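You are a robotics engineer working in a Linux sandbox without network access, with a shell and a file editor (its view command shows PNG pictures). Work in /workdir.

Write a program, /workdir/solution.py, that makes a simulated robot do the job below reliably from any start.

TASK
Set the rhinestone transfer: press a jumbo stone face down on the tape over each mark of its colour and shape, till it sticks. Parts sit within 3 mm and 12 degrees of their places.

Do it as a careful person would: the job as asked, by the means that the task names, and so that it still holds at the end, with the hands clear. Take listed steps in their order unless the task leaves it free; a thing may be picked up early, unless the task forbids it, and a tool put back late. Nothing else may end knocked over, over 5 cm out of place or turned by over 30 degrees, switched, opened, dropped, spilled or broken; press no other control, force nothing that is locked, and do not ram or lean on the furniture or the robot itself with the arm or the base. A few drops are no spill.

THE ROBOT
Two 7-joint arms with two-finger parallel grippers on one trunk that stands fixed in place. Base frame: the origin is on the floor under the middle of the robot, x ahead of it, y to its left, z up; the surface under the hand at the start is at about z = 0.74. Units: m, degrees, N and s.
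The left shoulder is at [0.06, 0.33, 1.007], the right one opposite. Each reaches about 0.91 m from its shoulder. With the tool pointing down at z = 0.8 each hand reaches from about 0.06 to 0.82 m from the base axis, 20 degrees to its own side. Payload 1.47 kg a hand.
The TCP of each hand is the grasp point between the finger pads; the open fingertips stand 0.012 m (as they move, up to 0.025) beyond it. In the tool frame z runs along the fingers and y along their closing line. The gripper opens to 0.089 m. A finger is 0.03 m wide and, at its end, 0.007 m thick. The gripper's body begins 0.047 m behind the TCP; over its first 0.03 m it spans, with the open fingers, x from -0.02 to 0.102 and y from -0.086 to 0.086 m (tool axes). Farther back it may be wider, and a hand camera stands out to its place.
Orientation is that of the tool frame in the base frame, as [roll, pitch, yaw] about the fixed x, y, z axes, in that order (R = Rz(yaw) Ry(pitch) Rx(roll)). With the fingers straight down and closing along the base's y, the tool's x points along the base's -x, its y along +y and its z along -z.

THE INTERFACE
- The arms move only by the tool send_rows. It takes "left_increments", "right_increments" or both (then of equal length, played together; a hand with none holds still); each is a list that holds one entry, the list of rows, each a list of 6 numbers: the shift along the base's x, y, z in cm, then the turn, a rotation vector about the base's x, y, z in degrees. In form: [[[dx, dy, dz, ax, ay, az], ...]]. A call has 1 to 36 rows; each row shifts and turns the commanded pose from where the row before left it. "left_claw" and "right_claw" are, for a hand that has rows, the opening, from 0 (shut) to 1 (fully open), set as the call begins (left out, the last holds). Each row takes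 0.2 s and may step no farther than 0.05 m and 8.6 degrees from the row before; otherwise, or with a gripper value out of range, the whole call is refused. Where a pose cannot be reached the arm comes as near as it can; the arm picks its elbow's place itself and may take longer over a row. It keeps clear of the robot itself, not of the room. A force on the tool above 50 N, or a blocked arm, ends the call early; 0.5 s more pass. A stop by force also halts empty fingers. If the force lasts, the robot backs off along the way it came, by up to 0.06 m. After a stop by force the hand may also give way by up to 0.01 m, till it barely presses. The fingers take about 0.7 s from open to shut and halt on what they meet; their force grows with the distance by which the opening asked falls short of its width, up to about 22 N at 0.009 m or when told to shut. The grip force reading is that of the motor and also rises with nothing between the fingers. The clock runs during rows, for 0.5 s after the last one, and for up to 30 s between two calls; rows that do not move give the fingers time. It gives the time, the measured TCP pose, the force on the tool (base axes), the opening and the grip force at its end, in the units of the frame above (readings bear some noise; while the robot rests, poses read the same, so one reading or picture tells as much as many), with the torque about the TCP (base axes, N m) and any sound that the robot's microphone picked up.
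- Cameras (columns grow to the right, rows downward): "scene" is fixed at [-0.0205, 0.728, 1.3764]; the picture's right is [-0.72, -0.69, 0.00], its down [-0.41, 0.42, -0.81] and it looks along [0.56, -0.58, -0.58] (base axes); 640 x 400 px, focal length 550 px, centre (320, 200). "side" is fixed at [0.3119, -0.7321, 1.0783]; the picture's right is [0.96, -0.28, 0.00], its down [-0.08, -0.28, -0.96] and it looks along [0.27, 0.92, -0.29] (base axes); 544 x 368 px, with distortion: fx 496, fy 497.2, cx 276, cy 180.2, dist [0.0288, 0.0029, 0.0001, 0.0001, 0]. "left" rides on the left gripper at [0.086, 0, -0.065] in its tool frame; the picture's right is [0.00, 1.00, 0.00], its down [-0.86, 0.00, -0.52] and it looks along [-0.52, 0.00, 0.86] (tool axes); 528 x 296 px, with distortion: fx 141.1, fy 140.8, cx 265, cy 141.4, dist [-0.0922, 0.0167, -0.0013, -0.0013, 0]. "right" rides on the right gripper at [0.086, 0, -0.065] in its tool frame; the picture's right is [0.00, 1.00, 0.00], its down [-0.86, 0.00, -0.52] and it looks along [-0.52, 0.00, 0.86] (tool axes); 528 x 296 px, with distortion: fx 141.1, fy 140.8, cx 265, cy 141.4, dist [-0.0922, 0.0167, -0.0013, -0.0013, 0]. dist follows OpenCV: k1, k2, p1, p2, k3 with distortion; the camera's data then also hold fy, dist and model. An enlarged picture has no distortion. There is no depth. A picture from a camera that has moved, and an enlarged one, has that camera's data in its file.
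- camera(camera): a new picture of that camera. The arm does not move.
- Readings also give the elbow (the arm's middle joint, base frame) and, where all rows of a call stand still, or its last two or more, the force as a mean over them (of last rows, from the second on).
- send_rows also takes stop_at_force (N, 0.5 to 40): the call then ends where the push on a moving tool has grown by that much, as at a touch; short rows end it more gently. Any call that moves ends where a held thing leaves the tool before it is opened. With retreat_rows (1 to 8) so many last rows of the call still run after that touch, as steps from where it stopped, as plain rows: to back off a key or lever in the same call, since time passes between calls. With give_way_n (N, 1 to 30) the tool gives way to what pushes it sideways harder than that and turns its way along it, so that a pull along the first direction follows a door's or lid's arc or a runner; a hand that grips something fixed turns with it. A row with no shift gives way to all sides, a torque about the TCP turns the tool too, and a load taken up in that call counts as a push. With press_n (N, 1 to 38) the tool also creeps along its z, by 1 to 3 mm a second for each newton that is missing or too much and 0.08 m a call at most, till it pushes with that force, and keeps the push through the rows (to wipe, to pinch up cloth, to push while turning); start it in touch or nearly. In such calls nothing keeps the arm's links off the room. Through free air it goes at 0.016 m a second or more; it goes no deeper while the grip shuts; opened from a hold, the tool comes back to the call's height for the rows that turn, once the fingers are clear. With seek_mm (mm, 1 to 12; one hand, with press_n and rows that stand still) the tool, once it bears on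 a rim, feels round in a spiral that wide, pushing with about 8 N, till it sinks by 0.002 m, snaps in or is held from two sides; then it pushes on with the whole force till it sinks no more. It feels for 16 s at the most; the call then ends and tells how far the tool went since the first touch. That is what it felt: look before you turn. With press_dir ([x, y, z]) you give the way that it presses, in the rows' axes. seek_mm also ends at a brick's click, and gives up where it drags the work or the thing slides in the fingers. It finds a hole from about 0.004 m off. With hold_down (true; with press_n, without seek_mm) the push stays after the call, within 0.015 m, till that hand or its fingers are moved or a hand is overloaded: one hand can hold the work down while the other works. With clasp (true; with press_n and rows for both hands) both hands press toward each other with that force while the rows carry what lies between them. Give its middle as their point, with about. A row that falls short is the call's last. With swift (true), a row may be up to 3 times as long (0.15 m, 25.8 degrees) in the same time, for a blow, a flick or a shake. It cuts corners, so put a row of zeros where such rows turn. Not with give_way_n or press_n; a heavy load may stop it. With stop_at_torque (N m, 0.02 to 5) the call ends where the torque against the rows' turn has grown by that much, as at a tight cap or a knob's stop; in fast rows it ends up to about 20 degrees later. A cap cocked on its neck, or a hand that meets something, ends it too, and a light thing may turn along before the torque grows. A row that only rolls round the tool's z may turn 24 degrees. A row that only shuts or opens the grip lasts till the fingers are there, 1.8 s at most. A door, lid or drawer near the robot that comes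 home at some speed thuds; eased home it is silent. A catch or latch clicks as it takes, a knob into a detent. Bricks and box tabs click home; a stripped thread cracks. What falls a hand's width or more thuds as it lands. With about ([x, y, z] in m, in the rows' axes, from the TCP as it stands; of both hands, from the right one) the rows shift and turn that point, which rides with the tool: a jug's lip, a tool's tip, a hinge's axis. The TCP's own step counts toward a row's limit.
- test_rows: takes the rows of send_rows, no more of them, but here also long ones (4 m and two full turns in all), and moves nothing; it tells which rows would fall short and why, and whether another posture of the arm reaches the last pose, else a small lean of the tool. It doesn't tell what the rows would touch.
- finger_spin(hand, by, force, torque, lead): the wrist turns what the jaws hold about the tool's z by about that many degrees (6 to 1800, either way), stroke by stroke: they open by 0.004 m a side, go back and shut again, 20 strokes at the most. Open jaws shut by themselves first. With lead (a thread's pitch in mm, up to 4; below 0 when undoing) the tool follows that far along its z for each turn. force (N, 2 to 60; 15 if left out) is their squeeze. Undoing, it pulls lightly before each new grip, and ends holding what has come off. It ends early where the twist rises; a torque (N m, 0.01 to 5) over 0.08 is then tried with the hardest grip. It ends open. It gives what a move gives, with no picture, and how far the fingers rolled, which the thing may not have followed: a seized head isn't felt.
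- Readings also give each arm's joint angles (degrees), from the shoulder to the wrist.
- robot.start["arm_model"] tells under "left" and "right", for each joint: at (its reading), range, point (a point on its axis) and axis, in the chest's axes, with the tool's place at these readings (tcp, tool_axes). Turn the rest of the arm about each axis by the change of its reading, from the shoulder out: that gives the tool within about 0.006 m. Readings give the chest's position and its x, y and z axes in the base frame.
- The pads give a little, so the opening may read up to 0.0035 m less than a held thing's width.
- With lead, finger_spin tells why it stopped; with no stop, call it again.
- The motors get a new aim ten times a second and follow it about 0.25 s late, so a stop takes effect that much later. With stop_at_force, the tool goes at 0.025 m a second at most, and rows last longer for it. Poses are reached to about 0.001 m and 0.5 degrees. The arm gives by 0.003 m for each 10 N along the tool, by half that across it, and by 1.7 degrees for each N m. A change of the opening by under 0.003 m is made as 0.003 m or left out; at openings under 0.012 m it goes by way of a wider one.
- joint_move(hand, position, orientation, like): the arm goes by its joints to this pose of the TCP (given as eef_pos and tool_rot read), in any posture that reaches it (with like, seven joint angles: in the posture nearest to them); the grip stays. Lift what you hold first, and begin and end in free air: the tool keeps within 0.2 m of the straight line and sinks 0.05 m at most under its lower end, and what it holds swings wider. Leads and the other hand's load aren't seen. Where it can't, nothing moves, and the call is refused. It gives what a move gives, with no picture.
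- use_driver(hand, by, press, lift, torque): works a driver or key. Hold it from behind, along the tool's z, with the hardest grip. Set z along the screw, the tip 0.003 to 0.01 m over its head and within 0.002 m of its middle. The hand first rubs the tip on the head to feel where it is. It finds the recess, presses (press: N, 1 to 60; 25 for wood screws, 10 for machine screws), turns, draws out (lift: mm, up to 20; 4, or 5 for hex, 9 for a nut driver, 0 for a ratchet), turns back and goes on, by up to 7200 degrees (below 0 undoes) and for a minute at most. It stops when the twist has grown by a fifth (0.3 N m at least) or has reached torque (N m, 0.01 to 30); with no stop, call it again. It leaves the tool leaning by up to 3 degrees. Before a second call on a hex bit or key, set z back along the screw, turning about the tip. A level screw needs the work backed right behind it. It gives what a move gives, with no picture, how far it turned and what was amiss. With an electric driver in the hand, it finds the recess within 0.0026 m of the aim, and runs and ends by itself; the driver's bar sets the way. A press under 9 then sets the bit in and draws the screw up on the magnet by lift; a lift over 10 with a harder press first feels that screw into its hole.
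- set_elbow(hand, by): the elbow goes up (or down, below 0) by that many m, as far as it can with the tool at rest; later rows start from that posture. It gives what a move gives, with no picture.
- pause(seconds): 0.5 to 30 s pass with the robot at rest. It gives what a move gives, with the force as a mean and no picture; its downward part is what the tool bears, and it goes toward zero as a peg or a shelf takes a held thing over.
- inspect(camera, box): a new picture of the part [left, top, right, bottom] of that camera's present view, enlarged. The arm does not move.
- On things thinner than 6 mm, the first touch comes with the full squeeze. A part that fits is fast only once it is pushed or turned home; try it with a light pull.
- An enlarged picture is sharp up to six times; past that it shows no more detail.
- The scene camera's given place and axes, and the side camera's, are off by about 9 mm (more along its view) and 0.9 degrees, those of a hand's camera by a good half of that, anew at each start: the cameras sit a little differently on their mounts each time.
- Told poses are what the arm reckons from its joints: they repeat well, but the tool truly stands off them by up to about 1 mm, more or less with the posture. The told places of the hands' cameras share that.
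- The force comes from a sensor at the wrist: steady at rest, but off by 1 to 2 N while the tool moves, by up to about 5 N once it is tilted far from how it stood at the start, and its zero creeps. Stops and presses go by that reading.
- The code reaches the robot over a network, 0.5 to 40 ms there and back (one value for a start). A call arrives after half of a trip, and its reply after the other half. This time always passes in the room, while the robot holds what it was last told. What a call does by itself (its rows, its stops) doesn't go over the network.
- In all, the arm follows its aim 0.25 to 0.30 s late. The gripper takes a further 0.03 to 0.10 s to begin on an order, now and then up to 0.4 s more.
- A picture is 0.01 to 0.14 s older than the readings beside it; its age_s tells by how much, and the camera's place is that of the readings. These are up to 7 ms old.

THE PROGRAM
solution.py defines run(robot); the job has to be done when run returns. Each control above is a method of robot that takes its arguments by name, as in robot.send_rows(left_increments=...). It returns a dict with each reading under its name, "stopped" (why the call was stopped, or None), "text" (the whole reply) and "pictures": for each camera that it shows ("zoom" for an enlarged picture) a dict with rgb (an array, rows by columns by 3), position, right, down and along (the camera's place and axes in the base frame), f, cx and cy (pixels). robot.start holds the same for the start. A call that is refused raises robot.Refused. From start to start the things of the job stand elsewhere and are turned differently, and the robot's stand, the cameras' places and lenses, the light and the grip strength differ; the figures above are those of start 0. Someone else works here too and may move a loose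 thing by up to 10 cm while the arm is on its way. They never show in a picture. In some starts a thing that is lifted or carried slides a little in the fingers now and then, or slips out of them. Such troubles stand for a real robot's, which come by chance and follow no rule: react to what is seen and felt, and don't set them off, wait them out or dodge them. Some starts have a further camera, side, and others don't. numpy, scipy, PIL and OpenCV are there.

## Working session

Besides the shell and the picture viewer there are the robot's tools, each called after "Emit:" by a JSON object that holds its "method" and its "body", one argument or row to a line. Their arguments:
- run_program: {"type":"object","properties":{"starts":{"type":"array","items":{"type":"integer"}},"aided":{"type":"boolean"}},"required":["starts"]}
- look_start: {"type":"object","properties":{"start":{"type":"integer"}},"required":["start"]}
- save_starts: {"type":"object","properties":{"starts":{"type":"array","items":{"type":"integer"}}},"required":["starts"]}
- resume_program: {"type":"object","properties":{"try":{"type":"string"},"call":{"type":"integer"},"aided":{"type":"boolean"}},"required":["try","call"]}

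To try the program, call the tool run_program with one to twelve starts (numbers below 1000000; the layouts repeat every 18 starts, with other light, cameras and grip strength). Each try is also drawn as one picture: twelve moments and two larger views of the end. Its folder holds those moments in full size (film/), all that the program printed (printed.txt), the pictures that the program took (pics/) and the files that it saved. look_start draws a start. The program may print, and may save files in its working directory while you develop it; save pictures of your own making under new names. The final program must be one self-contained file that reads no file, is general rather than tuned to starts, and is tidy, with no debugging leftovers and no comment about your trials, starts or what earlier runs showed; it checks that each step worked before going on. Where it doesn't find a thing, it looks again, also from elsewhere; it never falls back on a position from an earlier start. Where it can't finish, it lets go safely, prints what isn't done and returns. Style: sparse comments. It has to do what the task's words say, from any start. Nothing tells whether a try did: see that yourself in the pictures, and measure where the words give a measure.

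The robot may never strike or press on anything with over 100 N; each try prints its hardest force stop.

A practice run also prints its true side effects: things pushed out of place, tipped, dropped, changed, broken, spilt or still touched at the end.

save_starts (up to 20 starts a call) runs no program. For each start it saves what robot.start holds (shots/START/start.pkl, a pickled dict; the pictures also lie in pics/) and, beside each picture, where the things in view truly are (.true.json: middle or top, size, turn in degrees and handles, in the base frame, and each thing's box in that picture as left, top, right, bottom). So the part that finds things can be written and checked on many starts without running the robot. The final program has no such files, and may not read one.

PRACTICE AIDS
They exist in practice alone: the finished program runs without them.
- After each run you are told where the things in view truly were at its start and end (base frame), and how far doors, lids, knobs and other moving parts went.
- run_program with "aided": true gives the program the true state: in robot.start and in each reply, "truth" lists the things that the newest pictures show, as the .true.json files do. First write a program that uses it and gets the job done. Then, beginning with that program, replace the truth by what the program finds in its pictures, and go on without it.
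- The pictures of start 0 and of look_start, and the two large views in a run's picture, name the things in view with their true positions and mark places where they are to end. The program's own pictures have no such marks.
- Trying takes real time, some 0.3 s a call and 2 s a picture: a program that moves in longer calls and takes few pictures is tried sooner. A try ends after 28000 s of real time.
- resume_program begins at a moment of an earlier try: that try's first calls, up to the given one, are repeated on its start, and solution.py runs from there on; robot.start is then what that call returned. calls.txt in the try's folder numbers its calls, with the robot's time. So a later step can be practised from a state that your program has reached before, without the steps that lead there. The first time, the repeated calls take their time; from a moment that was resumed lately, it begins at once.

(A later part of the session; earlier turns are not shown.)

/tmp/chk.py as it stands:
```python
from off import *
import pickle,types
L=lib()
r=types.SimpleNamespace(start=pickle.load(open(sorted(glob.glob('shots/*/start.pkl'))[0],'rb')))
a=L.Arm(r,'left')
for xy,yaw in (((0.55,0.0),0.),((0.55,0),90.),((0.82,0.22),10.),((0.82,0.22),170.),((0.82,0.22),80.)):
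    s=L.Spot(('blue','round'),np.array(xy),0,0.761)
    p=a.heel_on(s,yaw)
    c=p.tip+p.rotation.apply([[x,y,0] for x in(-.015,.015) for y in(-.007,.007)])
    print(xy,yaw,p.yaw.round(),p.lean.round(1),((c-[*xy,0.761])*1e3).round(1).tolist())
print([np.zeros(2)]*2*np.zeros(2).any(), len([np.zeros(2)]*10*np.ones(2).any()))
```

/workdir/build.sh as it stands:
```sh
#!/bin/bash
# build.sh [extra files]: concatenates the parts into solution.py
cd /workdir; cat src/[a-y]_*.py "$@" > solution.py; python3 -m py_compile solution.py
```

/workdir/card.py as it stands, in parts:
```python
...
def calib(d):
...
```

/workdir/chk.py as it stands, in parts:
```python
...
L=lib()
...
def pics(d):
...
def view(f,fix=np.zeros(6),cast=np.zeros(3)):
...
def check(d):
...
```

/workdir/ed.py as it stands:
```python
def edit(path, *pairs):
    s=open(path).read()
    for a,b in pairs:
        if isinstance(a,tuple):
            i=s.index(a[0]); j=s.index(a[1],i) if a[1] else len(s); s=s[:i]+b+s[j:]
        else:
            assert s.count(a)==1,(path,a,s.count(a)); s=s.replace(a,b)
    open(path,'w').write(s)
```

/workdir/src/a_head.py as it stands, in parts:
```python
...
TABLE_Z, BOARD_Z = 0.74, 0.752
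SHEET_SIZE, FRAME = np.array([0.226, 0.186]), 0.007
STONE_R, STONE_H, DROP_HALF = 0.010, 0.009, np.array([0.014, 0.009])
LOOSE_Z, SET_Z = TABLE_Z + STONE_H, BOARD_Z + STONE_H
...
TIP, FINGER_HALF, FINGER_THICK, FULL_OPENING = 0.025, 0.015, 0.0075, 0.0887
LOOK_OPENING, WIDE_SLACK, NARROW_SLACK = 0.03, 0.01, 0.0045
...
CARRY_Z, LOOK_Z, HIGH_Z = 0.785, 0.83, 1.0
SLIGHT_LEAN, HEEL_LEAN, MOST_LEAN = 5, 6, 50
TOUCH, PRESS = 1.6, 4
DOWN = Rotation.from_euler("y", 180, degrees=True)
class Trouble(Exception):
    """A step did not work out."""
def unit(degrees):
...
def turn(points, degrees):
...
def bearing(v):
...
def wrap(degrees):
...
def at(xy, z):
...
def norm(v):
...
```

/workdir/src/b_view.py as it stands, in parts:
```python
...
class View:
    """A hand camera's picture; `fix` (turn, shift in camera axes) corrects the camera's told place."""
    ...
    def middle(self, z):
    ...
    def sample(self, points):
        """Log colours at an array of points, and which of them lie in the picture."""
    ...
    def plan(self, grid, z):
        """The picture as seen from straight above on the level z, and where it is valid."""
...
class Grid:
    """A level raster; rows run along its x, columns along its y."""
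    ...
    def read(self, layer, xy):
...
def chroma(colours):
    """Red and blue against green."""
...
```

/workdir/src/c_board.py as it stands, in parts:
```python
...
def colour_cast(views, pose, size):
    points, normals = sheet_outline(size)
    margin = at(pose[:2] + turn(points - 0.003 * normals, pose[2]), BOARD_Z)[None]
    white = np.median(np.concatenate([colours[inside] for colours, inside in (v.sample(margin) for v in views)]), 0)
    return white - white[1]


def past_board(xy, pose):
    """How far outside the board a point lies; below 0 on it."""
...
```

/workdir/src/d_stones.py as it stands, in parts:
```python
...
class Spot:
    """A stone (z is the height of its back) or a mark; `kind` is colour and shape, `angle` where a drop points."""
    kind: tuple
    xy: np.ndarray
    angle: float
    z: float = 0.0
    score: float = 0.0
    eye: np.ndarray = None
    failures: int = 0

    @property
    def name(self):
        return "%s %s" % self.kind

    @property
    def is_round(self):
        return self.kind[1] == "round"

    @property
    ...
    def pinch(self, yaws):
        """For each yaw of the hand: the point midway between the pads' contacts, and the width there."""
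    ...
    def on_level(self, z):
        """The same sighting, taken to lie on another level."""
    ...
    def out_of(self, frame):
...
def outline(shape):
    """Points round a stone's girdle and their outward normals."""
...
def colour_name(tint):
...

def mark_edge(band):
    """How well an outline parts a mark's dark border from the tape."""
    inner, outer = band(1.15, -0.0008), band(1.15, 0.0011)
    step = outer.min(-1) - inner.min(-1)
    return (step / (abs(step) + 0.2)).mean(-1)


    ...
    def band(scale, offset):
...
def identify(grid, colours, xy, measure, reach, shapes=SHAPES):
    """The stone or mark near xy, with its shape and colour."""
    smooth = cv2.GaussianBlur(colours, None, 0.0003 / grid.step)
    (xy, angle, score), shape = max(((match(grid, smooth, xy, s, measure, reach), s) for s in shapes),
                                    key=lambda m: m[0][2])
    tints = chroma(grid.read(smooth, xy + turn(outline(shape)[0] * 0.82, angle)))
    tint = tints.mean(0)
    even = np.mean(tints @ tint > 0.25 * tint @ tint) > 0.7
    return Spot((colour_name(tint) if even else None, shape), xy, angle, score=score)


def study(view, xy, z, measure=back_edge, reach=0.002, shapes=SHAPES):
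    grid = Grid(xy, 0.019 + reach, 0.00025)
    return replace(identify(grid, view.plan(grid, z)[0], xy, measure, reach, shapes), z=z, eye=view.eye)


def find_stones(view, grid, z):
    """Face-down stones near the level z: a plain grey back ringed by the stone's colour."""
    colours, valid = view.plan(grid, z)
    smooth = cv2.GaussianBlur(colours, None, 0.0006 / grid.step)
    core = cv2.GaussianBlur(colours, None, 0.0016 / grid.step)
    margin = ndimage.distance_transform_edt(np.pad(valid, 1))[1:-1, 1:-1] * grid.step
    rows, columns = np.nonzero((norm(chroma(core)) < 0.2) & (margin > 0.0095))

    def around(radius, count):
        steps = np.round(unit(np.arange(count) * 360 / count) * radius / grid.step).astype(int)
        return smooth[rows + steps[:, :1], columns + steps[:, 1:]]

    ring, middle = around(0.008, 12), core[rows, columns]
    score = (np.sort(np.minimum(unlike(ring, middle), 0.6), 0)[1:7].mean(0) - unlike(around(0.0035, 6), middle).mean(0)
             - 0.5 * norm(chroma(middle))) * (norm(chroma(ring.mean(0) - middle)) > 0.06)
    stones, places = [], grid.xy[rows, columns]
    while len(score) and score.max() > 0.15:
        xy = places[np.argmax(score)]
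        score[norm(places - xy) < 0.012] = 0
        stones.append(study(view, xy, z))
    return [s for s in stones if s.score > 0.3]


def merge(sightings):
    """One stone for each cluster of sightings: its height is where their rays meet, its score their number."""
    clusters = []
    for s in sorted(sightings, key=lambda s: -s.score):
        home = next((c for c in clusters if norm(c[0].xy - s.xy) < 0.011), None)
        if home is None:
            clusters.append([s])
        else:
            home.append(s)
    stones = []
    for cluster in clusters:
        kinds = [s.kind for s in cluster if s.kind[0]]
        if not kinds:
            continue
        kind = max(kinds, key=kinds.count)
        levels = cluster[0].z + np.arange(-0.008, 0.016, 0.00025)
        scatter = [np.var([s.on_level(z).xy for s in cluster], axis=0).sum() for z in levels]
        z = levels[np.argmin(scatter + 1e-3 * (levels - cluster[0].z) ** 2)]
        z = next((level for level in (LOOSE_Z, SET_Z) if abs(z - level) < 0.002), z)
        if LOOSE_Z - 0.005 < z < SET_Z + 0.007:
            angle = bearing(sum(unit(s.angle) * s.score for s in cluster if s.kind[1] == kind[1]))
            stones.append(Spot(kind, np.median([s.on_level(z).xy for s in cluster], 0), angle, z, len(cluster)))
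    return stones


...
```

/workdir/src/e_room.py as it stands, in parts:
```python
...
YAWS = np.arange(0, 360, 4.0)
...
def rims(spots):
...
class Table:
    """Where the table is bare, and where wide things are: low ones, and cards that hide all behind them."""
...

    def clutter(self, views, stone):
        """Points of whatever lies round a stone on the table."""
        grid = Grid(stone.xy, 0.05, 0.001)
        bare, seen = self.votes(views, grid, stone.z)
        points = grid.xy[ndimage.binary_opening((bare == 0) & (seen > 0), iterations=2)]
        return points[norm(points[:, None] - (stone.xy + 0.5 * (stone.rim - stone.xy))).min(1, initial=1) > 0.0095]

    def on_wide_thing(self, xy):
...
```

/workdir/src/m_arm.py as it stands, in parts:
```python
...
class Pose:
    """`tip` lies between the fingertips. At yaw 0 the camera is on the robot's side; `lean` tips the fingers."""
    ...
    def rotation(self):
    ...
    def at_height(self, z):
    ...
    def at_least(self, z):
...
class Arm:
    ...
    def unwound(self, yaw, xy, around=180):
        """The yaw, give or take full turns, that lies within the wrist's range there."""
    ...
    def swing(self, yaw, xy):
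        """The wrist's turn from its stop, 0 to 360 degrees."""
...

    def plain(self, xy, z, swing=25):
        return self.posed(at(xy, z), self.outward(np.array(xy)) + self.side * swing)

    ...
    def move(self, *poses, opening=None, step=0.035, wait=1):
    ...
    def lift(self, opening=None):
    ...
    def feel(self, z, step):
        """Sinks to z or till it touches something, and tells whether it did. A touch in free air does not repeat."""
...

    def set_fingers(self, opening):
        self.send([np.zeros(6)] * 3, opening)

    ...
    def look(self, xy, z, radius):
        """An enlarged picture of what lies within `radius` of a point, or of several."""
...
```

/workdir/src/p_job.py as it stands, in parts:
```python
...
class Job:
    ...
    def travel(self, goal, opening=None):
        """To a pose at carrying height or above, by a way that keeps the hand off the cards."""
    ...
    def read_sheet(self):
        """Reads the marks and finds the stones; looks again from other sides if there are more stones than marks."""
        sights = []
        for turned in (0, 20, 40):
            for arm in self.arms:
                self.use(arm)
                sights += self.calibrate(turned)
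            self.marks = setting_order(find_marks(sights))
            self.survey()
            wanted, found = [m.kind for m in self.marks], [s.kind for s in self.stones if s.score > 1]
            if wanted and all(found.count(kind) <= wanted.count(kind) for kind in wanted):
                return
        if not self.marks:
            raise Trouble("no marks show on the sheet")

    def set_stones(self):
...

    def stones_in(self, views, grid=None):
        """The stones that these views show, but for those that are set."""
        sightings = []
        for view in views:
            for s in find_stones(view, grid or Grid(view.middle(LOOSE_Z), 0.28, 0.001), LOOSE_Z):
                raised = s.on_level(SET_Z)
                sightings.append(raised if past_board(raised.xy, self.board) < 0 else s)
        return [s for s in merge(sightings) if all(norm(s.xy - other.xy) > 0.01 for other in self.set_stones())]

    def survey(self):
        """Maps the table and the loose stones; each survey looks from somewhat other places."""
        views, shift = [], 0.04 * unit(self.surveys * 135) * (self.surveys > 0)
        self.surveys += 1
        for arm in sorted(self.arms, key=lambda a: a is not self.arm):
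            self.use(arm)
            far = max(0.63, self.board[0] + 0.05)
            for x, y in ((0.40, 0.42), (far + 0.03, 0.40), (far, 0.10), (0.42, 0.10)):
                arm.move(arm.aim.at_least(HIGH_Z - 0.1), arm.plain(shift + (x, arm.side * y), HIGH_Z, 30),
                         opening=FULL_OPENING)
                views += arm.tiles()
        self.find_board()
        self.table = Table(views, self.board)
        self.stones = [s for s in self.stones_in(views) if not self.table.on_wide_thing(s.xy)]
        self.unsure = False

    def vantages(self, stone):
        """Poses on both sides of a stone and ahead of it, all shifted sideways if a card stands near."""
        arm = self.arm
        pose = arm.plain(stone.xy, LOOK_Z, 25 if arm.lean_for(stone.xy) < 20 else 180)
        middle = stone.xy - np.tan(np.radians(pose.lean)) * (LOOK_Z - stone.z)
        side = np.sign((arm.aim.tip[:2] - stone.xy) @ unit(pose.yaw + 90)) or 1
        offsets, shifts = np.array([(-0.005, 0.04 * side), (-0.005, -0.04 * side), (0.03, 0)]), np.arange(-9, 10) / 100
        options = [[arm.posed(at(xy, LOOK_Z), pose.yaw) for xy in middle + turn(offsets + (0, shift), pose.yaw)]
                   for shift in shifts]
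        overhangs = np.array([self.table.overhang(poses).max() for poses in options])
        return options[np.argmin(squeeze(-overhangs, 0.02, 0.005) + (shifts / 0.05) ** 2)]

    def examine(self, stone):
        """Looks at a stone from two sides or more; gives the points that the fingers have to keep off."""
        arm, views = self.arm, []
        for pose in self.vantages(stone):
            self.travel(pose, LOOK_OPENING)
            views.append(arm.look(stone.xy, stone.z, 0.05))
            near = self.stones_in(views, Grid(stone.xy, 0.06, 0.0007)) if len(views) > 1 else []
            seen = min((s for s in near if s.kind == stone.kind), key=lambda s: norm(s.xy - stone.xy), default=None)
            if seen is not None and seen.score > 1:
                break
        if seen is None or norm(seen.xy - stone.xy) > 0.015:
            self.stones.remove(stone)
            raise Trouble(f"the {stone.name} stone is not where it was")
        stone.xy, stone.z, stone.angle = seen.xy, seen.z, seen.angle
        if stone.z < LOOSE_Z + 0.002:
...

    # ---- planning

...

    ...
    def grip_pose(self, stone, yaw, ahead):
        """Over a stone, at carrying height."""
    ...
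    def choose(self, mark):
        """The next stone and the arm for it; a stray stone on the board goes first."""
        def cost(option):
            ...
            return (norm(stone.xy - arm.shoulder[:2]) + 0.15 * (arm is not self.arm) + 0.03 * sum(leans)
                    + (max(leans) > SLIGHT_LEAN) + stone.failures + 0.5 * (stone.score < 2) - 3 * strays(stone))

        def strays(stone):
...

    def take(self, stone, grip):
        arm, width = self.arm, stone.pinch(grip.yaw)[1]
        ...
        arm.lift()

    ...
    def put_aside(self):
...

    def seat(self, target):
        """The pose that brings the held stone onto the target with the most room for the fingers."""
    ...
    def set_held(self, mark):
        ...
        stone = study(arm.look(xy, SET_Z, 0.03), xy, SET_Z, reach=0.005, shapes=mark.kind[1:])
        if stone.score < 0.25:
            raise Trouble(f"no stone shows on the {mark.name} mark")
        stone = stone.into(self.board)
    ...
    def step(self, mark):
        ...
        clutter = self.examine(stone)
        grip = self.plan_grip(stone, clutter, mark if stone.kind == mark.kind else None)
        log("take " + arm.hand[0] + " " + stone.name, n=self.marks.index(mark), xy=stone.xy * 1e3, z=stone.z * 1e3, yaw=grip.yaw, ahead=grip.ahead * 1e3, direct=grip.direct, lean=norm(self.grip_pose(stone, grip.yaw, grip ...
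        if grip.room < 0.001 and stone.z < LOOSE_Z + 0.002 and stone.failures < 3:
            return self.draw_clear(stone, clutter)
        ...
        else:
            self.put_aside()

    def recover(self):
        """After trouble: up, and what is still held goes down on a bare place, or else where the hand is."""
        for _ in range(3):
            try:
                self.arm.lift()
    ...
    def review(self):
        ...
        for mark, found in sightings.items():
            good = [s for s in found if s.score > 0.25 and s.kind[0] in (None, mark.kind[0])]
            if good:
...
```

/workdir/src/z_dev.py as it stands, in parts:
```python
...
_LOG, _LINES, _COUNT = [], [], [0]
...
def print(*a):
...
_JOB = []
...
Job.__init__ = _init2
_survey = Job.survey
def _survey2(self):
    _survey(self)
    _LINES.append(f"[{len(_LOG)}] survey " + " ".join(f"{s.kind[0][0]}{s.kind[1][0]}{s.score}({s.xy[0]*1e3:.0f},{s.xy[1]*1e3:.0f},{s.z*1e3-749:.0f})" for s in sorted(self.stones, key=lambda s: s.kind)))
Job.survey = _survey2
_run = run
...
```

View /workdir/v/a1.png

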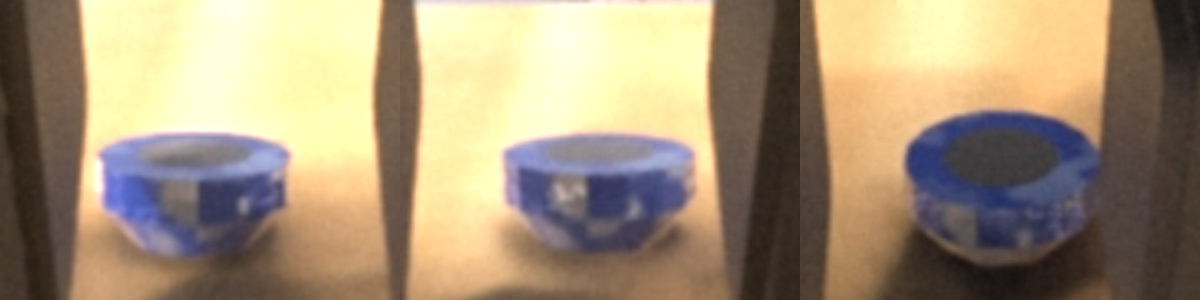

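```bash
cd /workdir && cp -r src bak/src_v3 && python - <<'E'
from ed import edit
edit('src/a_head.py',
('STONE_R, STONE_H, DROP_HALF = 0.010, 0.009, np.array([0.014, 0.009])','STONE_R, STONE_H, GIRDLE_H, DROP_HALF = 0.010, 0.009, 0.0044, np.array([0.014, 0.009])'))
edit('src/d_stones.py',
('(z is the height of its back)','(z is the height of its top)'),
('    failures: int = 0\n','    failures: int = 0\n    face_up: bool = False\n'),
('def mark_edge(band):','''def girdle_edge(band):
    """How well an outline parts a stone's colour from what it lies on."""
    inner, outer = chroma(band(1, -0.0014)), chroma(band(1, 0.002))
    tint = inner.mean(-2, keepdims=True)
    step = ((inner - outer) * tint).sum(-1) / (norm(tint) + 0.01)
    return (step / (abs(step) + 0.3)).mean(-1)


def mark_edge(band):'''),
('''    return Spot((colour_name(tint) if even else None, shape), xy, angle, score=score)
''','''    middle = chroma(grid.read(smooth, xy + turn(outline(shape)[0] * 0.3, angle))).mean(0)
    face_up = middle @ tint > 0.5 * tint @ tint + 0.05
    spot = Spot((colour_name(tint) if even else None, shape), xy, angle, score=score, face_up=face_up)
    spot.tint, spot.mid = tint, middle # DEV
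    return spot
'''),
('''    return replace(identify(grid, view.plan(grid, z)[0], xy, measure, reach, shapes), z=z, eye=view.eye)
''','''    sunk = STONE_H - GIRDLE_H / 2 if measure is girdle_edge else 0
    spot = identify(grid, view.plan(grid, z - sunk)[0], xy, measure, reach, shapes)
    spot.z, spot.eye = z, view.eye + [0, 0, sunk]
    return spot
'''),
('def merge(sightings):','''def find_face_up(view, grid, z):
    """Stones that lie on their backs near the level z: a blot of colour with no grey in it."""
    colours, valid = view.plan(grid, z - STONE_H / 2)
    core, around = (cv2.GaussianBlur(chroma(colours), None, width / grid.step) for width in (0.004, 0.014))
    margin = ndimage.distance_transform_edt(np.pad(valid, 1))[1:-1, 1:-1] * grid.step
    score = ((core - around) * core).sum(-1) / (norm(core) + 0.01)
    places = grid.xy[(score == ndimage.maximum_filter(score, round(0.016 / grid.step))) & (score > 0.15) & (margin > 0.011)]
    stones = [study(view, xy, z, girdle_edge, 0.003) for xy in places]
    return [s for s in stones if s.score > 0.3 and s.face_up]


def merge(sightings):'''))
E
cat plan.py | head -40; cat runs/039_start*/printed.txt | grep -i "not done"; cat > t4.py <<'E'
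from plan import *
import time
from multiprocessing import Pool
d='runs/041_start68408'
out,views,board=calib(d)
C=[l.split() for l in open(d+'/calls.txt')]; C=[c for c in C if len(c)>3]
shots=[int(c[0]) for c in C if c[3] in('inspect','camera')]
def job(a):
    n,f=a
    v=view(f,*out['left' if n<335 else 'right']); t=time.time()
    S=L.find_face_up(v,L.Grid(v.middle(L.LOOSE_Z),0.28,0.001),L.LOOSE_Z)
    return [(n,s.kind,np.round(s.xy*1e3),round(s.score,2),round(L.norm(s.tint),2),round(L.bearing(s.tint)),round(s.mid@s.tint/(s.tint@s.tint),2),round(float(L.past_board(s.xy,board)),3)) for s in S],time.time()-t
with Pool(2) as p: R=p.map(job,[(n,f) for n,(k,f) in zip(shots,pics(d)) if 315<=n<=355])
print(sum(t for r,t in R))
A=[x for r,t in R for x in r]
print(len(A),'on board',[(np.percentile([x[i] for x in A if x[-1]<0],[0,50,100])) for i in (3,4)])
for x in sorted(A,key=lambda x:str(x[1])):
    if x[-1]>0 and x[1][0] and x[1][0]!='purple': print(*x)
E
python t4.py
```

```text
import sys,glob,pickle,os,numpy as np,types
from card import *
from off import views as dviews
def survey(d):
    c='v/cache_'+os.path.basename(d)+'.pkl'
    if os.path.exists(d+'/views.pkl'):
        vs=[v for v in dviews(int(d[5:8]),d.split('start')[1])]
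        i=[k for k,v in enumerate(vs) if 'tiles' in v.d['stack']][:32]
        return [vs[k] for k in i],vs[i[0]].d['board']
    out,views,pose=calib(d); return views,pose
def job(d):
    s=int(d.split('start')[1])%18
    robot=types.SimpleNamespace(start=pickle.load(open(f'shots/{s}/start.pkl','rb')))
    j=L.Job(robot); views,j.board=survey(d)
    j.table=L.Table(views,j.board)
    c='v/cache_'+os.path.basename(d)+'.pkl'
    if not os.path.exists(c): pickle.dump([vars(x) for x in j.stones_in(views)],open(c,'wb'))
    j.stones=[x for x in (L.Spot(**v) for v in pickle.load(open(c,'rb'))) if not j.table.on_wide_thing(x.xy)]
    j.marks=[L.Spot((m[0],'drop' if m[0]=='green' else 'round'),np.array(m[1:3])/1e3,m[3]) for m in MK]
    return j,views
def one(d):
    j,views=job(d); allst=list(j.stones); out=[]
    for st in allst:
        if st.kind[0]=='purple': continue
        mark=next((m for m in j.marks if m.kind==st.kind),None)
        if mark is None: continue
        j.stones=[st]; j.arm=None; o=j.choose(mark)
        if o is None: out.append(f'unreach {st.xy}'); continue
        j.arm=arm=o[1]; j.stones=allst
        v=j.vantages(st); ov=j.table.overhang(v).max()
        cl=j.table.clutter(views,st) if st.z<L.LOOSE_Z+.002 else np.zeros((0,2))
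        g=j.plan_grip(st,cl,mark); p=j.grip_pose(st,g.yaw,g.ahead).at_height(st.z-L.BITE); og=j.table.overhang([p])[0]
        if ov>-0.015 or og>-0.012 or L.norm(p.lean)>28: out.append(f'{st.kind[0][0]}({st.xy[0]:.2f},{st.xy[1]:.2f}) look{ov*1e3:.0f} grip{og*1e3:.0f} lean{L.norm(p.lean):.0f} room{g.room*1e3:.0f}')
    return f"{int(d.split('start')[1])%18} n={len(allst)} "+'; '.join(out)
if __name__=='__main__':
    from multiprocessing import Pool
    D=sorted(glob.glob('runs/03[456]_start*')+glob.glob('runs/026_start13'),key=lambda d:int(d.split('start')[1])%18)
    with Pool(2) as p:
        for r in p.imap(one,D): print(r)
[1179] Not done, with 19 of 20 stones set: these marks have no stone: orange round.
[1205] Not done, with 19 of 20 stones set: these marks have no stone: blue round.
7.398605108261108
61 on board [array([0.3 , 0.46, 0.59]), array([0.25999999, 0.425     , 0.62      ])]
315 ('blue', 'round') [574. 235.] 0.59 0.53 109 1.24 0.08
316 ('blue', 'round') [574. 235.] 0.6 0.53 109 1.24 0.08
328 ('blue', 'round') [571. 239.] 0.58 0.48 107 1.46 0.084
333 ('blue', 'round') [573. 239.] 0.54 0.44 107 1.27 0.084
349 ('blue', 'round') [572. 241.] 0.63 0.62 112 0.97 0.086
320 ('orange', 'drop') [814. 137.] 0.4 0.39 -48 1.06 0.149
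321 ('orange', 'drop') [814. 137.] 0.4 0.4 -47 1.05 0.15
345 ('orange', 'drop') [ 857. -137.] 0.35 0.37 -27 1.06 0.193
345 ('orange', 'drop') [875. -26.] 0.37 0.37 -43 0.99 0.211
345 ('orange', 'drop') [ 879. -129.] 0.4 0.42 -27 1.04 0.215
350 ('orange', 'drop') [820. 185.] 0.4 0.39 -49 1.05 0.155
353 ('orange', 'drop') [ 679. -446.] 0.31 0.29 -60 1.3 0.361
```

```bash
cd /workdir && cat > t5.py <<'E'
import chk
from chk import *
from multiprocessing import Pool
import io,contextlib
def one(d):
    rec=[]; st=L.study
    def spy(*a,**k):
        s=st(*a,**k); rec.append(s); return s
    L.study=spy
    with contextlib.redirect_stdout(io.StringIO()): check(d)
    L.study=st
    r=np.array([(s.mid@s.tint-0.05)/(s.tint@s.tint) for s in rec]).reshape(2,20)
    return os.path.basename(d),np.round(r.max(),2),np.round(r.min(0).max(),2),sum(s.face_up for s in rec),np.round([min(L.norm(s.tint) for s in rec)],2)
with Pool(2) as p:
    for r in p.imap(one,sorted(glob.glob('runs/03[68]_start*')+glob.glob('runs/04[01]_start*'))): print(*r,end=' | ')
E
python t5.py; grep -n "log(" src/p_job.py src/m_arm.py | cut -c1-150
```

```text
036_start1008 -0.05 -0.06 0 [0.41] | 036_start10090 -0.05 -0.05 0 [0.13] | 036_start2017 -0.06 -0.07 0 [0.11] | 036_start3027 -0.05 -0.05 0 [0.2] | 036_start4036 -0.04 -0.05 0 [0.15] | 036_start5045 -0.06 -0.06 0 [0.06] | 036_start6054 -0.02 -0.02 0 [0.1] | 036_start7063 -0.05 -0.07 0 [0.12] | 036_start8072 -0.07 -0.08 0 [0.08] | 036_start9081 -0.04 -0.05 0 [0.13] | 038_start20026 -0.07 -0.07 0 [0.19] | 038_start21003 -0.06 -0.07 0 [0.28] | 038_start22001 -0.06 -0.06 0 [0.17] | 038_start23010 -0.07 -0.07 0 [0.12] | 038_start24016 -0.07 -0.07 0 [0.09] | 038_start25002 -0.06 -0.07 0 [0.21] | 040_start36011 -0.06 -0.07 0 [0.39] | 040_start37812 -0.04 -0.05 0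 [0.14] | 040_start39613 -0.05 -0.06 0 [0.1] | 040_start41414 -0.04 -0.06 0 [0.23] | 040_start43215 -0.05 -0.06 0 [0.11] | 040_start45017 -0.01 -0.03 0 [0.37] | 041_start57602 -0.06 -0.07 0 [0.11] | 041_start59403 -0.06 -0.07 0 [0.09] | 041_start66607 -0.06 -0.07 0 [0.57] | 041_start68408 -0.02 -0.04 0 [0.12] | 041_start70209 -0.05 -0.06 0 [0.16] | 041_start72010 -0.06 -0.07 0 [0.22] | src/p_job.py:318:            log("hover", mark=(seen.xy - mark.out_of(self.board).xy) * 1e3, score=[seen.score, stone.score], held=(stone.into(pose.fr
src/p_job.py:343:            log("lay", touched=touched, dz=(arm.pose.tip[2] - level) * 1e3, arm=(arm.pose.tip - goal.tip)[:2] * 1e3, miss=miss * 1e3,
src/p_job.py:371:        log("press", f=pressed, idle=idle, z=(arm.pose.tip[2] - pose.tip[2]) * 1e3, xy=(arm.pose.tip - pose.tip)[:2] * 1e3, side=arm.
src/p_job.py:382:        log("draw", xy=stone.xy * 1e3, goal=goal * 1e3)
src/p_job.py:414:        log("check", err=(stone.xy - bias - mark.xy) * 1e3, angle=wrap(stone.angle - mark.angle), score=stone.score)
src/p_job.py:431:        log("take " + arm.hand[0] + " " + stone.name, n=self.marks.index(mark), xy=stone.xy * 1e3, z=stone.z * 1e3, yaw=grip.yaw, ahe
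src/p_job.py:489:        log("review", err=[norm(s.xy - m.xy) * 1e3 for m, s in self.placed.items()], angle=[wrap(s.angle - m.angle) for m, s in self.
```

```bash
cd /workdir && python - <<'E'
from ed import edit
edit('src/a_head.py',('SLIGHT_LEAN, HEEL_LEAN, MOST_LEAN = 5, 6, 50','SLIGHT_LEAN, HEEL_LEAN, MOST_LEAN = 5, 6, 50\nTURN_FROM, TURN_TO = -52, 26'))
edit('src/d_stones.py',
('''    face_up = middle @ tint > 0.5 * tint @ tint + 0.05
    spot = Spot((colour_name(tint) if even else None, shape), xy, angle, score=score, face_up=face_up)
    spot.tint, spot.mid = tint, middle # DEV
    return spot
''','''    return Spot((colour_name(tint) if even else None, shape), xy, angle, score=score,
                face_up=middle @ tint > 0.5 * tint @ tint + 0.05)
'''),
('''    sunk = STONE_H - GIRDLE_H / 2 if measure is girdle_edge else 0
    spot = identify(grid, view.plan(grid, z - sunk)[0], xy, measure, reach, shapes)
    spot.z, spot.eye = z, view.eye + [0, 0, sunk]
    return spot
''','''    below_top = STONE_H - GIRDLE_H / 2 if measure is girdle_edge else 0
    spot = identify(grid, view.plan(grid, z - below_top)[0], xy, measure, reach, shapes)
    return replace(spot, z=z, eye=view.eye + [0, 0, below_top])


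def margin(valid, grid):
    return ndimage.distance_transform_edt(np.pad(valid, 1))[1:-1, 1:-1] * grid.step
'''),
('def find_stones(view, grid, z):','def find_face_down(view, grid, z):'),
('''    margin = ndimage.distance_transform_edt(np.pad(valid, 1))[1:-1, 1:-1] * grid.step
    rows, columns = np.nonzero((norm(chroma(core)) < 0.2) & (margin > 0.0095))''','''    rows, columns = np.nonzero((norm(chroma(core)) < 0.2) & (margin(valid, grid) > 0.0095))'''),
('    return [s for s in stones if s.score > 0.3]\n','    return [s for s in stones if s.score > 0.3 and not s.face_up]\n'),
('"""Stones that lie on their backs near the level z: a blot of colour with no grey in it."""','"""Face-up stones near the level z: a blot of colour with no grey in it."""'),
(('    margin = ndimage.distance_transform_edt(np.pad(valid, 1))[1:-1, 1:-1] * grid.step\n    score = ((core','    return [s for s in stones if s.score > 0.3 and s.face_up]'),
'''    score = ((core - around) * core).sum(-1) / (norm(core) + 0.01) * (margin(valid, grid) > 0.011)
    peaks = (score > 0.12) & (score == ndimage.maximum_filter(score, round(0.016 / grid.step)))
    stones = [study(view, xy, z, girdle_edge, 0.003) for xy in grid.xy[peaks]]
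'''),
('''            stones.append(Spot(kind, np.median([s.on_level(z).xy for s in cluster], 0), angle, z, len(cluster)))
''','''            xy = np.median([s.on_level(z).xy for s in cluster], 0)
            stones.append(Spot(kind, xy, angle, z, len(cluster), face_up=cluster[0].face_up))
'''))
edit('src/c_board.py',('''    margin = at(pose[:2] + turn(points - 0.003 * normals, pose[2]), BOARD_Z)[None]''','''    border = at(pose[:2] + turn(points - 0.003 * normals, pose[2]), BOARD_Z)[None]'''),('v.sample(margin)','v.sample(border)'))
edit('src/e_room.py',
('''    def clutter(self, views, stone):
        """Points of whatever lies round a stone on the table."""''','''    def clutter(self, views, stone, rim=np.inf):
        """Points of whatever lies round a stone on the table, as far as they are within `rim` of bare wood."""'''),
('''        points = grid.xy[ndimage.binary_opening((bare == 0) & (seen > 0), iterations=2)]
''','''        covered = ndimage.binary_opening((bare == 0) & (seen > 0), iterations=2)
        points = grid.xy[covered & (ndimage.distance_transform_edt(bare == 0) * grid.step < rim)]
'''))
edit('src/m_arm.py',
('''    def plain(self, xy, z, swing=25):''','''    def on_corner(self, xy, yaw, lean):
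        """A pose tipped along the pads, with their lower corners on the table on both sides of xy."""
        pose = Pose(np.zeros(3), self.unwound(yaw, xy), lean * unit(yaw))
        return replace(pose, tip=at(xy, TABLE_Z) - pose.rotation.apply([np.copysign(FINGER_HALF, lean), 0, 0]))

    def plain(self, xy, z, swing=25):'''),
('''    def set_fingers(self, opening):''','''    def sink(self, pose, highest):
        """Down to a pose, or to just above what the fingers touch first; that has to lie below `highest`."""
        self.move(pose.at_height(max(pose.tip[2] + STONE_H, highest + 0.005) + 0.001), step=0.012)
        if self.feel(pose.tip[2], 0.001):
            if self.aim.tip[2] > highest:
                raise Trouble(f"the {self.hand} fingers met something on the way down")
            self.move(self.aim.at_height(self.aim.tip[2] + 0.0006))

    def set_fingers(self, opening):'''))
edit('src/p_job.py',
(('    def stones_in(self, views, grid=None):','    def survey(self):'),
'''    def stones_in(self, views, grid=None, find=find_face_down):
        """The stones that these views show, but for those that are set. A bare mark looks like a face-up stone."""
        sightings = []
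        for view in views:
            for s in find(view, grid or Grid(view.middle(LOOSE_Z), 0.28, 0.001), LOOSE_Z):
                raised = s.on_level(SET_Z)
                sightings.append(raised if past_board(raised.xy, self.board) < 0 else s)
        marks = [mark.out_of(self.board) for mark in self.marks]
        return [s for s in merge(sightings) if all(norm(s.xy - other.xy) > 0.01 for other in self.set_stones())
                and not (s.face_up and any(m.kind[0] == s.kind[0] and norm(m.xy - s.xy) < 0.006 for m in marks))]

'''),
('''        self.unsure = False

    def vantages''','''        self.unsure = False
        return views

    def search(self):
        """A survey that also looks for face-up stones, of those kinds of which there are too few."""
        views = self.survey()
        wanted = [m.kind for m in self.marks if m not in self.placed]
        found = [s.kind for s in self.stones if s.score > 1]
        short = [kind for kind in wanted if found.count(kind) < wanted.count(kind)]
        if short:
            self.stones += [s for s in self.stones_in(views, find=find_face_up)
                            if s.kind in short and s.score > 1 and not self.table.on_wide_thing(s.xy)]

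    def vantages'''),
(('        arm, views = self.arm, []\n        for pose in self.vantages(stone):','    # ---- planning'),
'''        arm, views, grid = self.arm, [], Grid(stone.xy, 0.06, 0.0007)
        finders = [find_face_down, find_face_up] if stone.face_up else [find_face_down]
        for pose in self.vantages(stone):
            self.travel(pose, LOOK_OPENING)
            views.append(arm.look(stone.xy, stone.z, 0.05))
            near = [s for find in finders for s in self.stones_in(views, grid, find)] if len(views) > 1 else []
            seen = min((s for s in near if s.kind == stone.kind), key=lambda s: norm(s.xy - stone.xy), default=None)
            if seen is not None and seen.score > 1:
                break
        if seen is None or norm(seen.xy - stone.xy) > 0.015:
            self.stones.remove(stone)
            raise Trouble(f"the {stone.name} stone is not where it was")
        stone.xy, stone.z, stone.angle, stone.face_up = seen.xy, seen.z, seen.angle, seen.face_up
        if stone.z < LOOSE_Z + 0.002:
            return self.table.clutter(views, stone)
        # In a tray or on the board a stone stands proud of all but other stones; a face-up one is gripped at its foot.
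        others = rims([s for s in near if s is not seen] + self.set_stones())
        return np.r_[others, self.table.clutter(views, stone, 0.007)] if stone.face_up else others

    def sight(self, stone):
        """Measures a stone once more, from just above it."""
        measure = girdle_edge if stone.face_up else back_edge
        seen = study(self.arm.look(stone.xy, stone.z, 0.03), stone.xy, stone.z, measure, 0.004, stone.kind[1:])
        if seen.score < 0.25 or (seen.face_up and not stone.face_up):
            raise Trouble(f"the {stone.name} stone is not where it was")
        stone.xy, stone.angle = seen.xy, seen.angle

'''),
('+ stone.failures + 0.5 * (stone.score < 2) - 3 * strays(stone))','+ stone.failures + 0.5 * (stone.score < 2) + stone.face_up\n                    - 3 * strays(stone))'),
(('    def take(self, stone, grip):','        self.stones.remove(stone)\n        self.held ='),
'''    def shut_on(self, stone, width, slack):
        self.arm.set_fingers(0)
        if not 0.014 < self.arm.opening < width + 0.004:
            self.arm.set_fingers(width + slack)
            raise Trouble(f"the fingers did not get hold of the {stone.name} stone")

    def take(self, stone, grip):
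        arm, width = self.arm, stone.pinch(grip.yaw)[1]
        self.travel(self.grip_pose(stone, grip.yaw, grip.ahead).at_least(stone.z + 0.03), width + grip.slack)
        self.sight(stone)
        pose = self.grip_pose(stone, grip.yaw, grip.ahead)
        depth, bite = pose.depth(grip.ahead)
        level = stone.z - depth
        arm.sink(pose.at_height(level - 0.006 * stone.face_up), level + bite - 0.0025)
        self.shut_on(stone, width, grip.slack)
'''),
('''    def seat(self, target):''','''    def turn_over(self, stone):
        """Stands the face-up stone under the hand on its edge, from where it topples onto its face."""
        arm = self.arm
        self.sight(stone)
        yaws = YAWS if stone.is_round else stone.angle + np.arange(0, 360, 90)
        yaw = min(yaws, key=lambda y: abs(arm.swing(y, stone.xy) - 100))
        xy, width = stone.pinch(yaw)

        def tip_hand(lean, opening=None):
            pose = arm.on_corner(xy, yaw, lean)
            self.travel(pose.at_height(CARRY_Z + 0.01), opening)
            arm.sink(pose.at_height(pose.tip[2] - 0.003), pose.tip[2] + 0.003)

        tip_hand(TURN_FROM, width + WIDE_SLACK)
        self.shut_on(stone, width, WIDE_SLACK)
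        try:
            arm.lift()
            tip_hand(TURN_TO)
        finally:
            arm.set_fingers(width + WIDE_SLACK)
            stone.xy, stone.face_up, stone.failures = xy + 0.008 * unit(yaw), False, 0
        arm.lift()

    def seat(self, target):'''),
('''        if stone.score < 0.25:
            raise Trouble(f"no stone shows''','''        if stone.score < 0.25 or stone.face_up:
            raise Trouble(f"no stone shows'''),
('''            self.survey()
            option = self.choose(mark)''','''            self.search()
            option = self.choose(mark)'''),
('mark if stone.kind == mark.kind else None)','mark if stone.kind == mark.kind and not stone.face_up else None)'),
('stone.z < LOOSE_Z + 0.002 and stone.failures < 3:','stone.z < LOOSE_Z + 0.002 and stone.failures < 3 and not stone.face_up:'),
('''        else:
            self.put_aside()

    def recover''','''        else:
            self.put_aside()
        if stone.face_up:
            self.turn_over(self.stones[-1])

    def recover'''),
('if s.score > 0.25 and s.kind[0] in (None, mark.kind[0])]','if s.score > 0.25 and s.kind[0] in (None, mark.kind[0]) and not s.face_up]'))
edit('src/z_dev.py',('_survey = Job.survey','_survey = Job.search'),('Job.survey = _survey2','Job.search = _survey2'),('{s.score}(','{s.score}{\'UP\' if s.face_up else \'\'}('))
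E
sed -n '/def take/,/def let_go/p' src/p_job.py; sed -n '/def step/,/def recover/p' src/p_job.py | cut -c1-220; cat card.py | head -30
```

```text
    def take(self, stone, grip):
        arm, width = self.arm, stone.pinch(grip.yaw)[1]
        self.travel(self.grip_pose(stone, grip.yaw, grip.ahead).at_least(stone.z + 0.03), width + grip.slack)
        self.sight(stone)
        pose = self.grip_pose(stone, grip.yaw, grip.ahead)
        depth, bite = pose.depth(grip.ahead)
        level = stone.z - depth
        arm.sink(pose.at_height(level - 0.006 * stone.face_up), level + bite - 0.0025)
        self.shut_on(stone, width, grip.slack)
        self.stones.remove(stone)
        self.held = replace(stone.into(arm.pose.frame), z=stone.z - arm.pose.tip[2])
        self.tilt = turn(arm.aim.lean, -arm.aim.yaw)
        arm.lift()

    def let_go(self):
    def step(self, mark):
        """Moves one stone: onto the mark if it can, else to a handier place."""
        option = None if self.unsure else self.choose(mark)
        if option is None and self.surveys < 30:
            self.search()
            option = self.choose(mark)
        if option is None:
            raise Trouble(f"no {mark.name} stone was found")
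        stone, arm = option
        self.use(arm)
        stone.failures += 1
        clutter = self.examine(stone)
        grip = self.plan_grip(stone, clutter, mark if stone.kind == mark.kind and not stone.face_up else None)
        log("take " + arm.hand[0] + " " + stone.name, n=self.marks.index(mark), xy=stone.xy * 1e3, z=stone.z * 1e3, yaw=grip.yaw, ahead=grip.ahead * 1e3, direct=grip.direct, lean=norm(self.grip_pose(stone, grip.yaw, grip
        if grip.room < 0.001 and stone.z < LOOSE_Z + 0.002 and stone.failures < 3 and not stone.face_up:
            return self.draw_clear(stone, clutter)
        self.failed_grips.append(grip)
        self.take(stone, grip)
        self.failed_grips.pop()
        if grip.direct:
            self.set_held(mark)
        else:
            self.put_aside()
        if stone.face_up:
            self.turn_over(self.stones[-1])

    def recover(self):
import json,cv2,numpy as np,sys
from chk import *
def calib(d):
    P=pics(d); z=[f for k,f in P if k=='zoom']
    zs=[json.load(open(f))['position'][2] for f in z[:30]]
    cal=[i for i in range(len(zs)-5) if zs[i]>1.06 and all(h<1.06 for h in zs[i+1:i+6])][-2:]
    out={}
    for hand,o in zip(('left','right'),cal):
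        vs=[view(f) for f in z[o+1:o+6]]
        pose=L.spot_sheet(view(z[o]),L.SHEET_SIZE)
        fix,pose,size,mis=L.adjust(vs,pose,L.SHEET_SIZE)
        out[hand]=(fix,L.colour_cast(vs,pose,size))
    t=cal[1]+6
    views=[view(f,*out['right']) for f in z[t:t+16]]+[view(f,*out['left']) for f in z[t+16:t+32]]
    return out,views,pose
if __name__=='__main__':
    p=json.load(open('runs/036_start7063/pics/000_scene.json'))
    R=np.array([p['right'],p['down'],p['along']]).T; e=np.array(p['position'])
    ray=lambda u,v:R@[(u-p['cx'])/p['f'],(v-p['cy'])/p['f'],1]
    A,B=[e+r*(0.74-e[2])/r[2] for r in (ray(203,243),ray(307,186))]
    w=(B-A)/np.linalg.norm(B-A); print('foot',A.round(3),B.round(3),np.linalg.norm(B-A).round(3))
    for F,r in ((A,ray(128,98)),(B,ray(258,83))):
        T=e+r*((F-e)@w)/(r@w); print('top',T.round(3),np.linalg.norm(T-F).round(3),np.degrees(np.arctan2(np.linalg.norm((T-F)[:2]),(T-F)[2])).round(1))
    T=[]
    for s in sys.argv[1:]:
        out,views,pose=calib('runs/036_start'+s)
        tb=L.Table(views,pose); g=L.Grid((0.82,0.02),(0.17,0.38),0.0013)
        pl=[v.plan(g,0.74) for v in views]
        st=np.array([np.where(va[...,None],c,np.nan) for c,va in pl])
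        im=np.clip(np.exp(np.nan_to_num(np.nanmedian(st,0)))-12,0,255).astype(np.uint8)[...,::-1].copy()
```

```bash
cd /workdir && python - <<'E'
from ed import edit
edit('src/p_job.py',('''        level = stone.z - depth
        arm.sink(pose.at_height(level - 0.006 * stone.face_up), level + bite - 0.0025)
''','''        level, deeper = stone.z - depth, 0.003 * stone.face_up
        arm.sink(pose.at_height(level - 2 * deeper), level + bite - 0.0025 - deeper)
'''))
E
cat > t6.py <<'E'
from plan import *
from multiprocessing import Pool
import sys
def one(d):
    s=int(d.split('start')[1])%18
    j=L.Job(types.SimpleNamespace(start=pickle.load(open(f'shots/{s}/start.pkl','rb'))))
    j.marks=[L.Spot((m[0],'drop' if m[0]=='green' else 'round'),np.array(m[1:3])/1e3,m[3]) for m in MK]
    groups=[]
    if os.path.exists(d+'/views.pkl'):
        vs=dviews(int(d[5:8]),d.split('start')[1]); i=[k for k,v in enumerate(vs) if 'tiles' in v.d['stack']]
        groups=[([vs[k] for k in i[a:a+32]],vs[min(i[a+31]+2,len(vs)-1)].d['board']) for a in range(0,len(i)-31,32)][:9]
    else:
        out,views,board=calib(d); groups=[(views,board)]
    res=[]
    for n,(views,board) in enumerate(groups):
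        j.board=np.array(board); y0={7:-2,11:-178}.get(s,-90); j.board[2]=y0+L.wrap(2*(j.board[2]-y0))/2
        tb=L.Table(views,j.board)
        for x in j.stones_in(views,find=L.find_face_up):
            if x.score>1 and not tb.on_wide_thing(x.xy) and x.kind in [m.kind for m in j.marks]:
                res.append(f"#{n} {x.kind[0][0]}{x.kind[1][0]}{x.score}({x.xy[0]*1e3:.0f},{x.xy[1]*1e3:.0f},{x.z*1e3-749:.0f}) b{L.past_board(x.xy,j.board)*1e3:.0f}")
    return os.path.basename(d)+f' {len(groups)}: '+' '.join(res)
with Pool(2) as p:
    for r in p.imap(one,sorted(glob.glob('runs/039_start*')+glob.glob('runs/03[68]_start*')+glob.glob('runs/04[01]_start*'))): print(r)
E
time python t6.py
```

```text
036_start1008 1: 
036_start10090 1: 
036_start2017 1: #0 br2(634,311,0) b255
036_start3027 1: 
036_start4036 1: 
036_start5045 1: #0 or2(664,-402,3) b218
036_start6054 1: 
036_start7063 1: 
036_start8072 1: 
036_start9081 1: 
038_start20026 1: 
038_start21003 1: 
038_start22001 1: 
038_start23010 1: 
038_start24016 1: 
038_start25002 1: 
Still running in the background as job /tmp/bash_jobs.1000/9a7c9893ff28 (pid 10090).
```

```bash
cat /tmp/bash_jobs.1000/9a7c9893ff28/stdout | tail -n +17; cat /tmp/bash_jobs.1000/9a7c9893ff28/stderr | tail -5; ps aux --sort=-%mem | head -5 | cut -c1-150; free -g
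```

```text
USER       PID %CPU %MEM    VSZ   RSS TTY      STAT START   TIME COMMAND
root         1  0.3  0.3  66500 13984 ?        S<Ll Dec30   5:20 /process_api --firecracker-init --addr 0.0.0.0:2024 --max-ws-buffer-size 32768 --bloc
               total        used        free      shared  buff/cache   available
Mem:               3           0           3           0           0           3
Swap:              0           0           0
```

```bash
cd /workdir && kill -- -$(cat /tmp/bash_jobs.1000/9a7c9893ff28/pid); python - <<'E'
from ed import edit
edit('t6.py',(("        vs=dviews","    else:"),'''        D=pickle.load(open(d+'/views.pkl','rb')); i=[k for k,v in enumerate(D) if 'tiles' in v['stack']]
        mk=lambda x:L.View(dict(x['picture'],rgb=cv2.imdecode(x['png'],1)),x['tool'],x['opening'],x['fix'],x['cast'])
        groups=(([mk(D[k]) for k in i[a:a+32]],D[min(i[a+31]+2,len(D)-1)]['board']) for a in range(0,min(len(i)-31,32*9),32))
'''),("f' {len(groups)}: '","f' {n+1}: '"),("+glob.glob('runs/03[68]_start*')",""),("with Pool(2) as p:\n    for r in p.imap(","if 1:\n    for r in map("),("): print(r)","): print(r,flush=True)"))
E
timeout 570 python t6.py
```

```text
039_start11 9: #6 or5(537,-104,0) b30 #8 or7(537,-105,0) b31
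039_start12 6: 
039_start14 9: #2 br9(600,82,0) b26 #3 br3(599,83,0) b27 #4 br3(599,82,3) b28 #4 or2(745,-380,0) b193 #5 br8(600,82,0) b26 #6 br6(600,82,0) b28 #7 br8(599,82,0) b26 #7 or2(745,-380,0) b196 #8 br5(599,81,0) b27
040_start36011 1: 
040_start37812 1: 
040_start39613 1: 
040_start41414 1: 
040_start43215 1: 
040_start45017 1: 
041_start57602 1: 
041_start59403 1: 
041_start66607 1: 
041_start68408 1: 
041_start70209 1: 
041_start72010 1: 
```

```bash
cd /workdir && cat > t7.py <<'E'
from plan import *
rows=[]
for d,xy in (('runs/036_start2017',(0.634,0.311)),('runs/036_start5045',(0.664,-0.402))):
    out,views,board=calib(d); g=L.Grid(xy,0.03,0.0004); T=[]
    for v in views:
        c,va=v.plan(g,0.745)
        if va[50:100,50:100].all():
            s=L.study(v,np.array(xy),0.749,L.girdle_edge,0.003); b=L.study(v,np.array(xy),0.749,reach=0.004)
            im=np.clip(np.exp(c)-12,0,255).astype(np.uint8)[::-1,::-1,::-1].copy()
            cv2.putText(im,f'{s.score:.2f}{"U" if s.face_up else ""} {b.score:.2f}{"U" if b.face_up else ""}',(2,12),0,0.45,(0,0,0),1); T.append(im)
    T=(T+[T[0]*0]*8)[:8]; rows.append(np.hstack(T))
cv2.imwrite('v/a1.png',np.vstack(rows))
E
python t7.py
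```

```text
(no output)
```

View /workdir/v/a1.png

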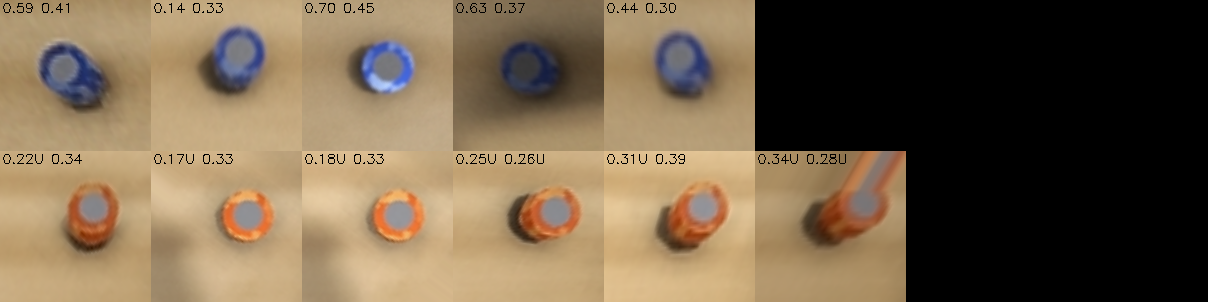

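```bash
cd /workdir && python - <<'E'
from ed import edit
edit('src/p_job.py',(('        found = [s.kind for s in self.stones if s.score > 1]\n        short','    def vantages'),
'''        found = [s for s in self.stones if s.score > 1]
        short = [kind for kind in wanted if sum(s.kind == kind for s in found) < wanted.count(kind)]
        if short:
            self.stones += [s for s in self.stones_in(views, find=find_face_up)
                            if s.kind in short and s.score > 1 and not self.table.on_wide_thing(s.xy)
                            and all(norm(s.xy - other.xy) > 0.015 for other in found)]

'''))
E
cat > src/zz_drop2.py <<'E'

# ---- practice only: drops held stones on edges
_N, _UP, _RNG = {}, {}, np.random.default_rng(5)
_set_held, _turn_over = Job.set_held, Job.turn_over
def _dropping(self, mark):
    c = mark.kind[0]
    if _N.get(c, 0) >= 5 or _UP.get(c, 0) + sum(s.face_up and s.kind == mark.kind for s in self.stones) >= 2:
        return _set_held(self, mark)
    _N[c] = _N.get(c, 0) + 1
    if _N[c] % 3 == 0:
        return _set_held(self, mark)
    arm = self.arm
    for _ in range(200000):
        xy = self.board[:2] + _RNG.uniform(-0.14, 0.14, 2)
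        if 0.001 < past_board(xy, self.board) < 0.003 and xy[0] < self.board[0] + 0.06 and arm.side * xy[1] > -0.1: break
    pose = arm.plain(xy, CARRY_Z); pose.tip[:2] -= turn(self.held.xy, pose.yaw)
    self.travel(pose)
    _LINES.append(f"[{len(_LOG)}] DROP {c} at {xy.round(3)}")
    arm.set_fingers(0.035); arm.set_fingers(0)
    raise Trouble("dropped")
def _turning(self, stone):
    _UP[stone.kind[0]] = _UP.get(stone.kind[0], 0) + 1
    _turn_over(self, stone)
    want = stone.xy.copy()
    v = self.arm.look(stone.xy, LOOSE_Z, 0.04)
    self.arm.move(self.arm.plain(stone.xy, 0.80), opening=0.04); v = self.arm.look(stone.xy, LOOSE_Z, 0.04)
    g = Grid(stone.xy, 0.05, 0.0007)
    r = [(s.face_up, np.round(turn(s.xy - want, -self.flip_yaw) * 1e3).tolist()) for f in (find_face_down, find_face_up) for s in f(v, g, LOOSE_Z)]
    _b.print(f"[{len(_LOG)}] TURNED {stone.name}", r)
_corner = Arm.on_corner
def _corner2(self, xy, yaw, lean):
    _JOB[0].flip_yaw = yaw
    return _corner(self, xy, yaw, lean)
Job.set_held, Job.turn_over, Arm.on_corner = _dropping, _turning, _corner2
E
./build.sh src/z_dev.py src/zz_drop2.py
```

```text
(no output)
```

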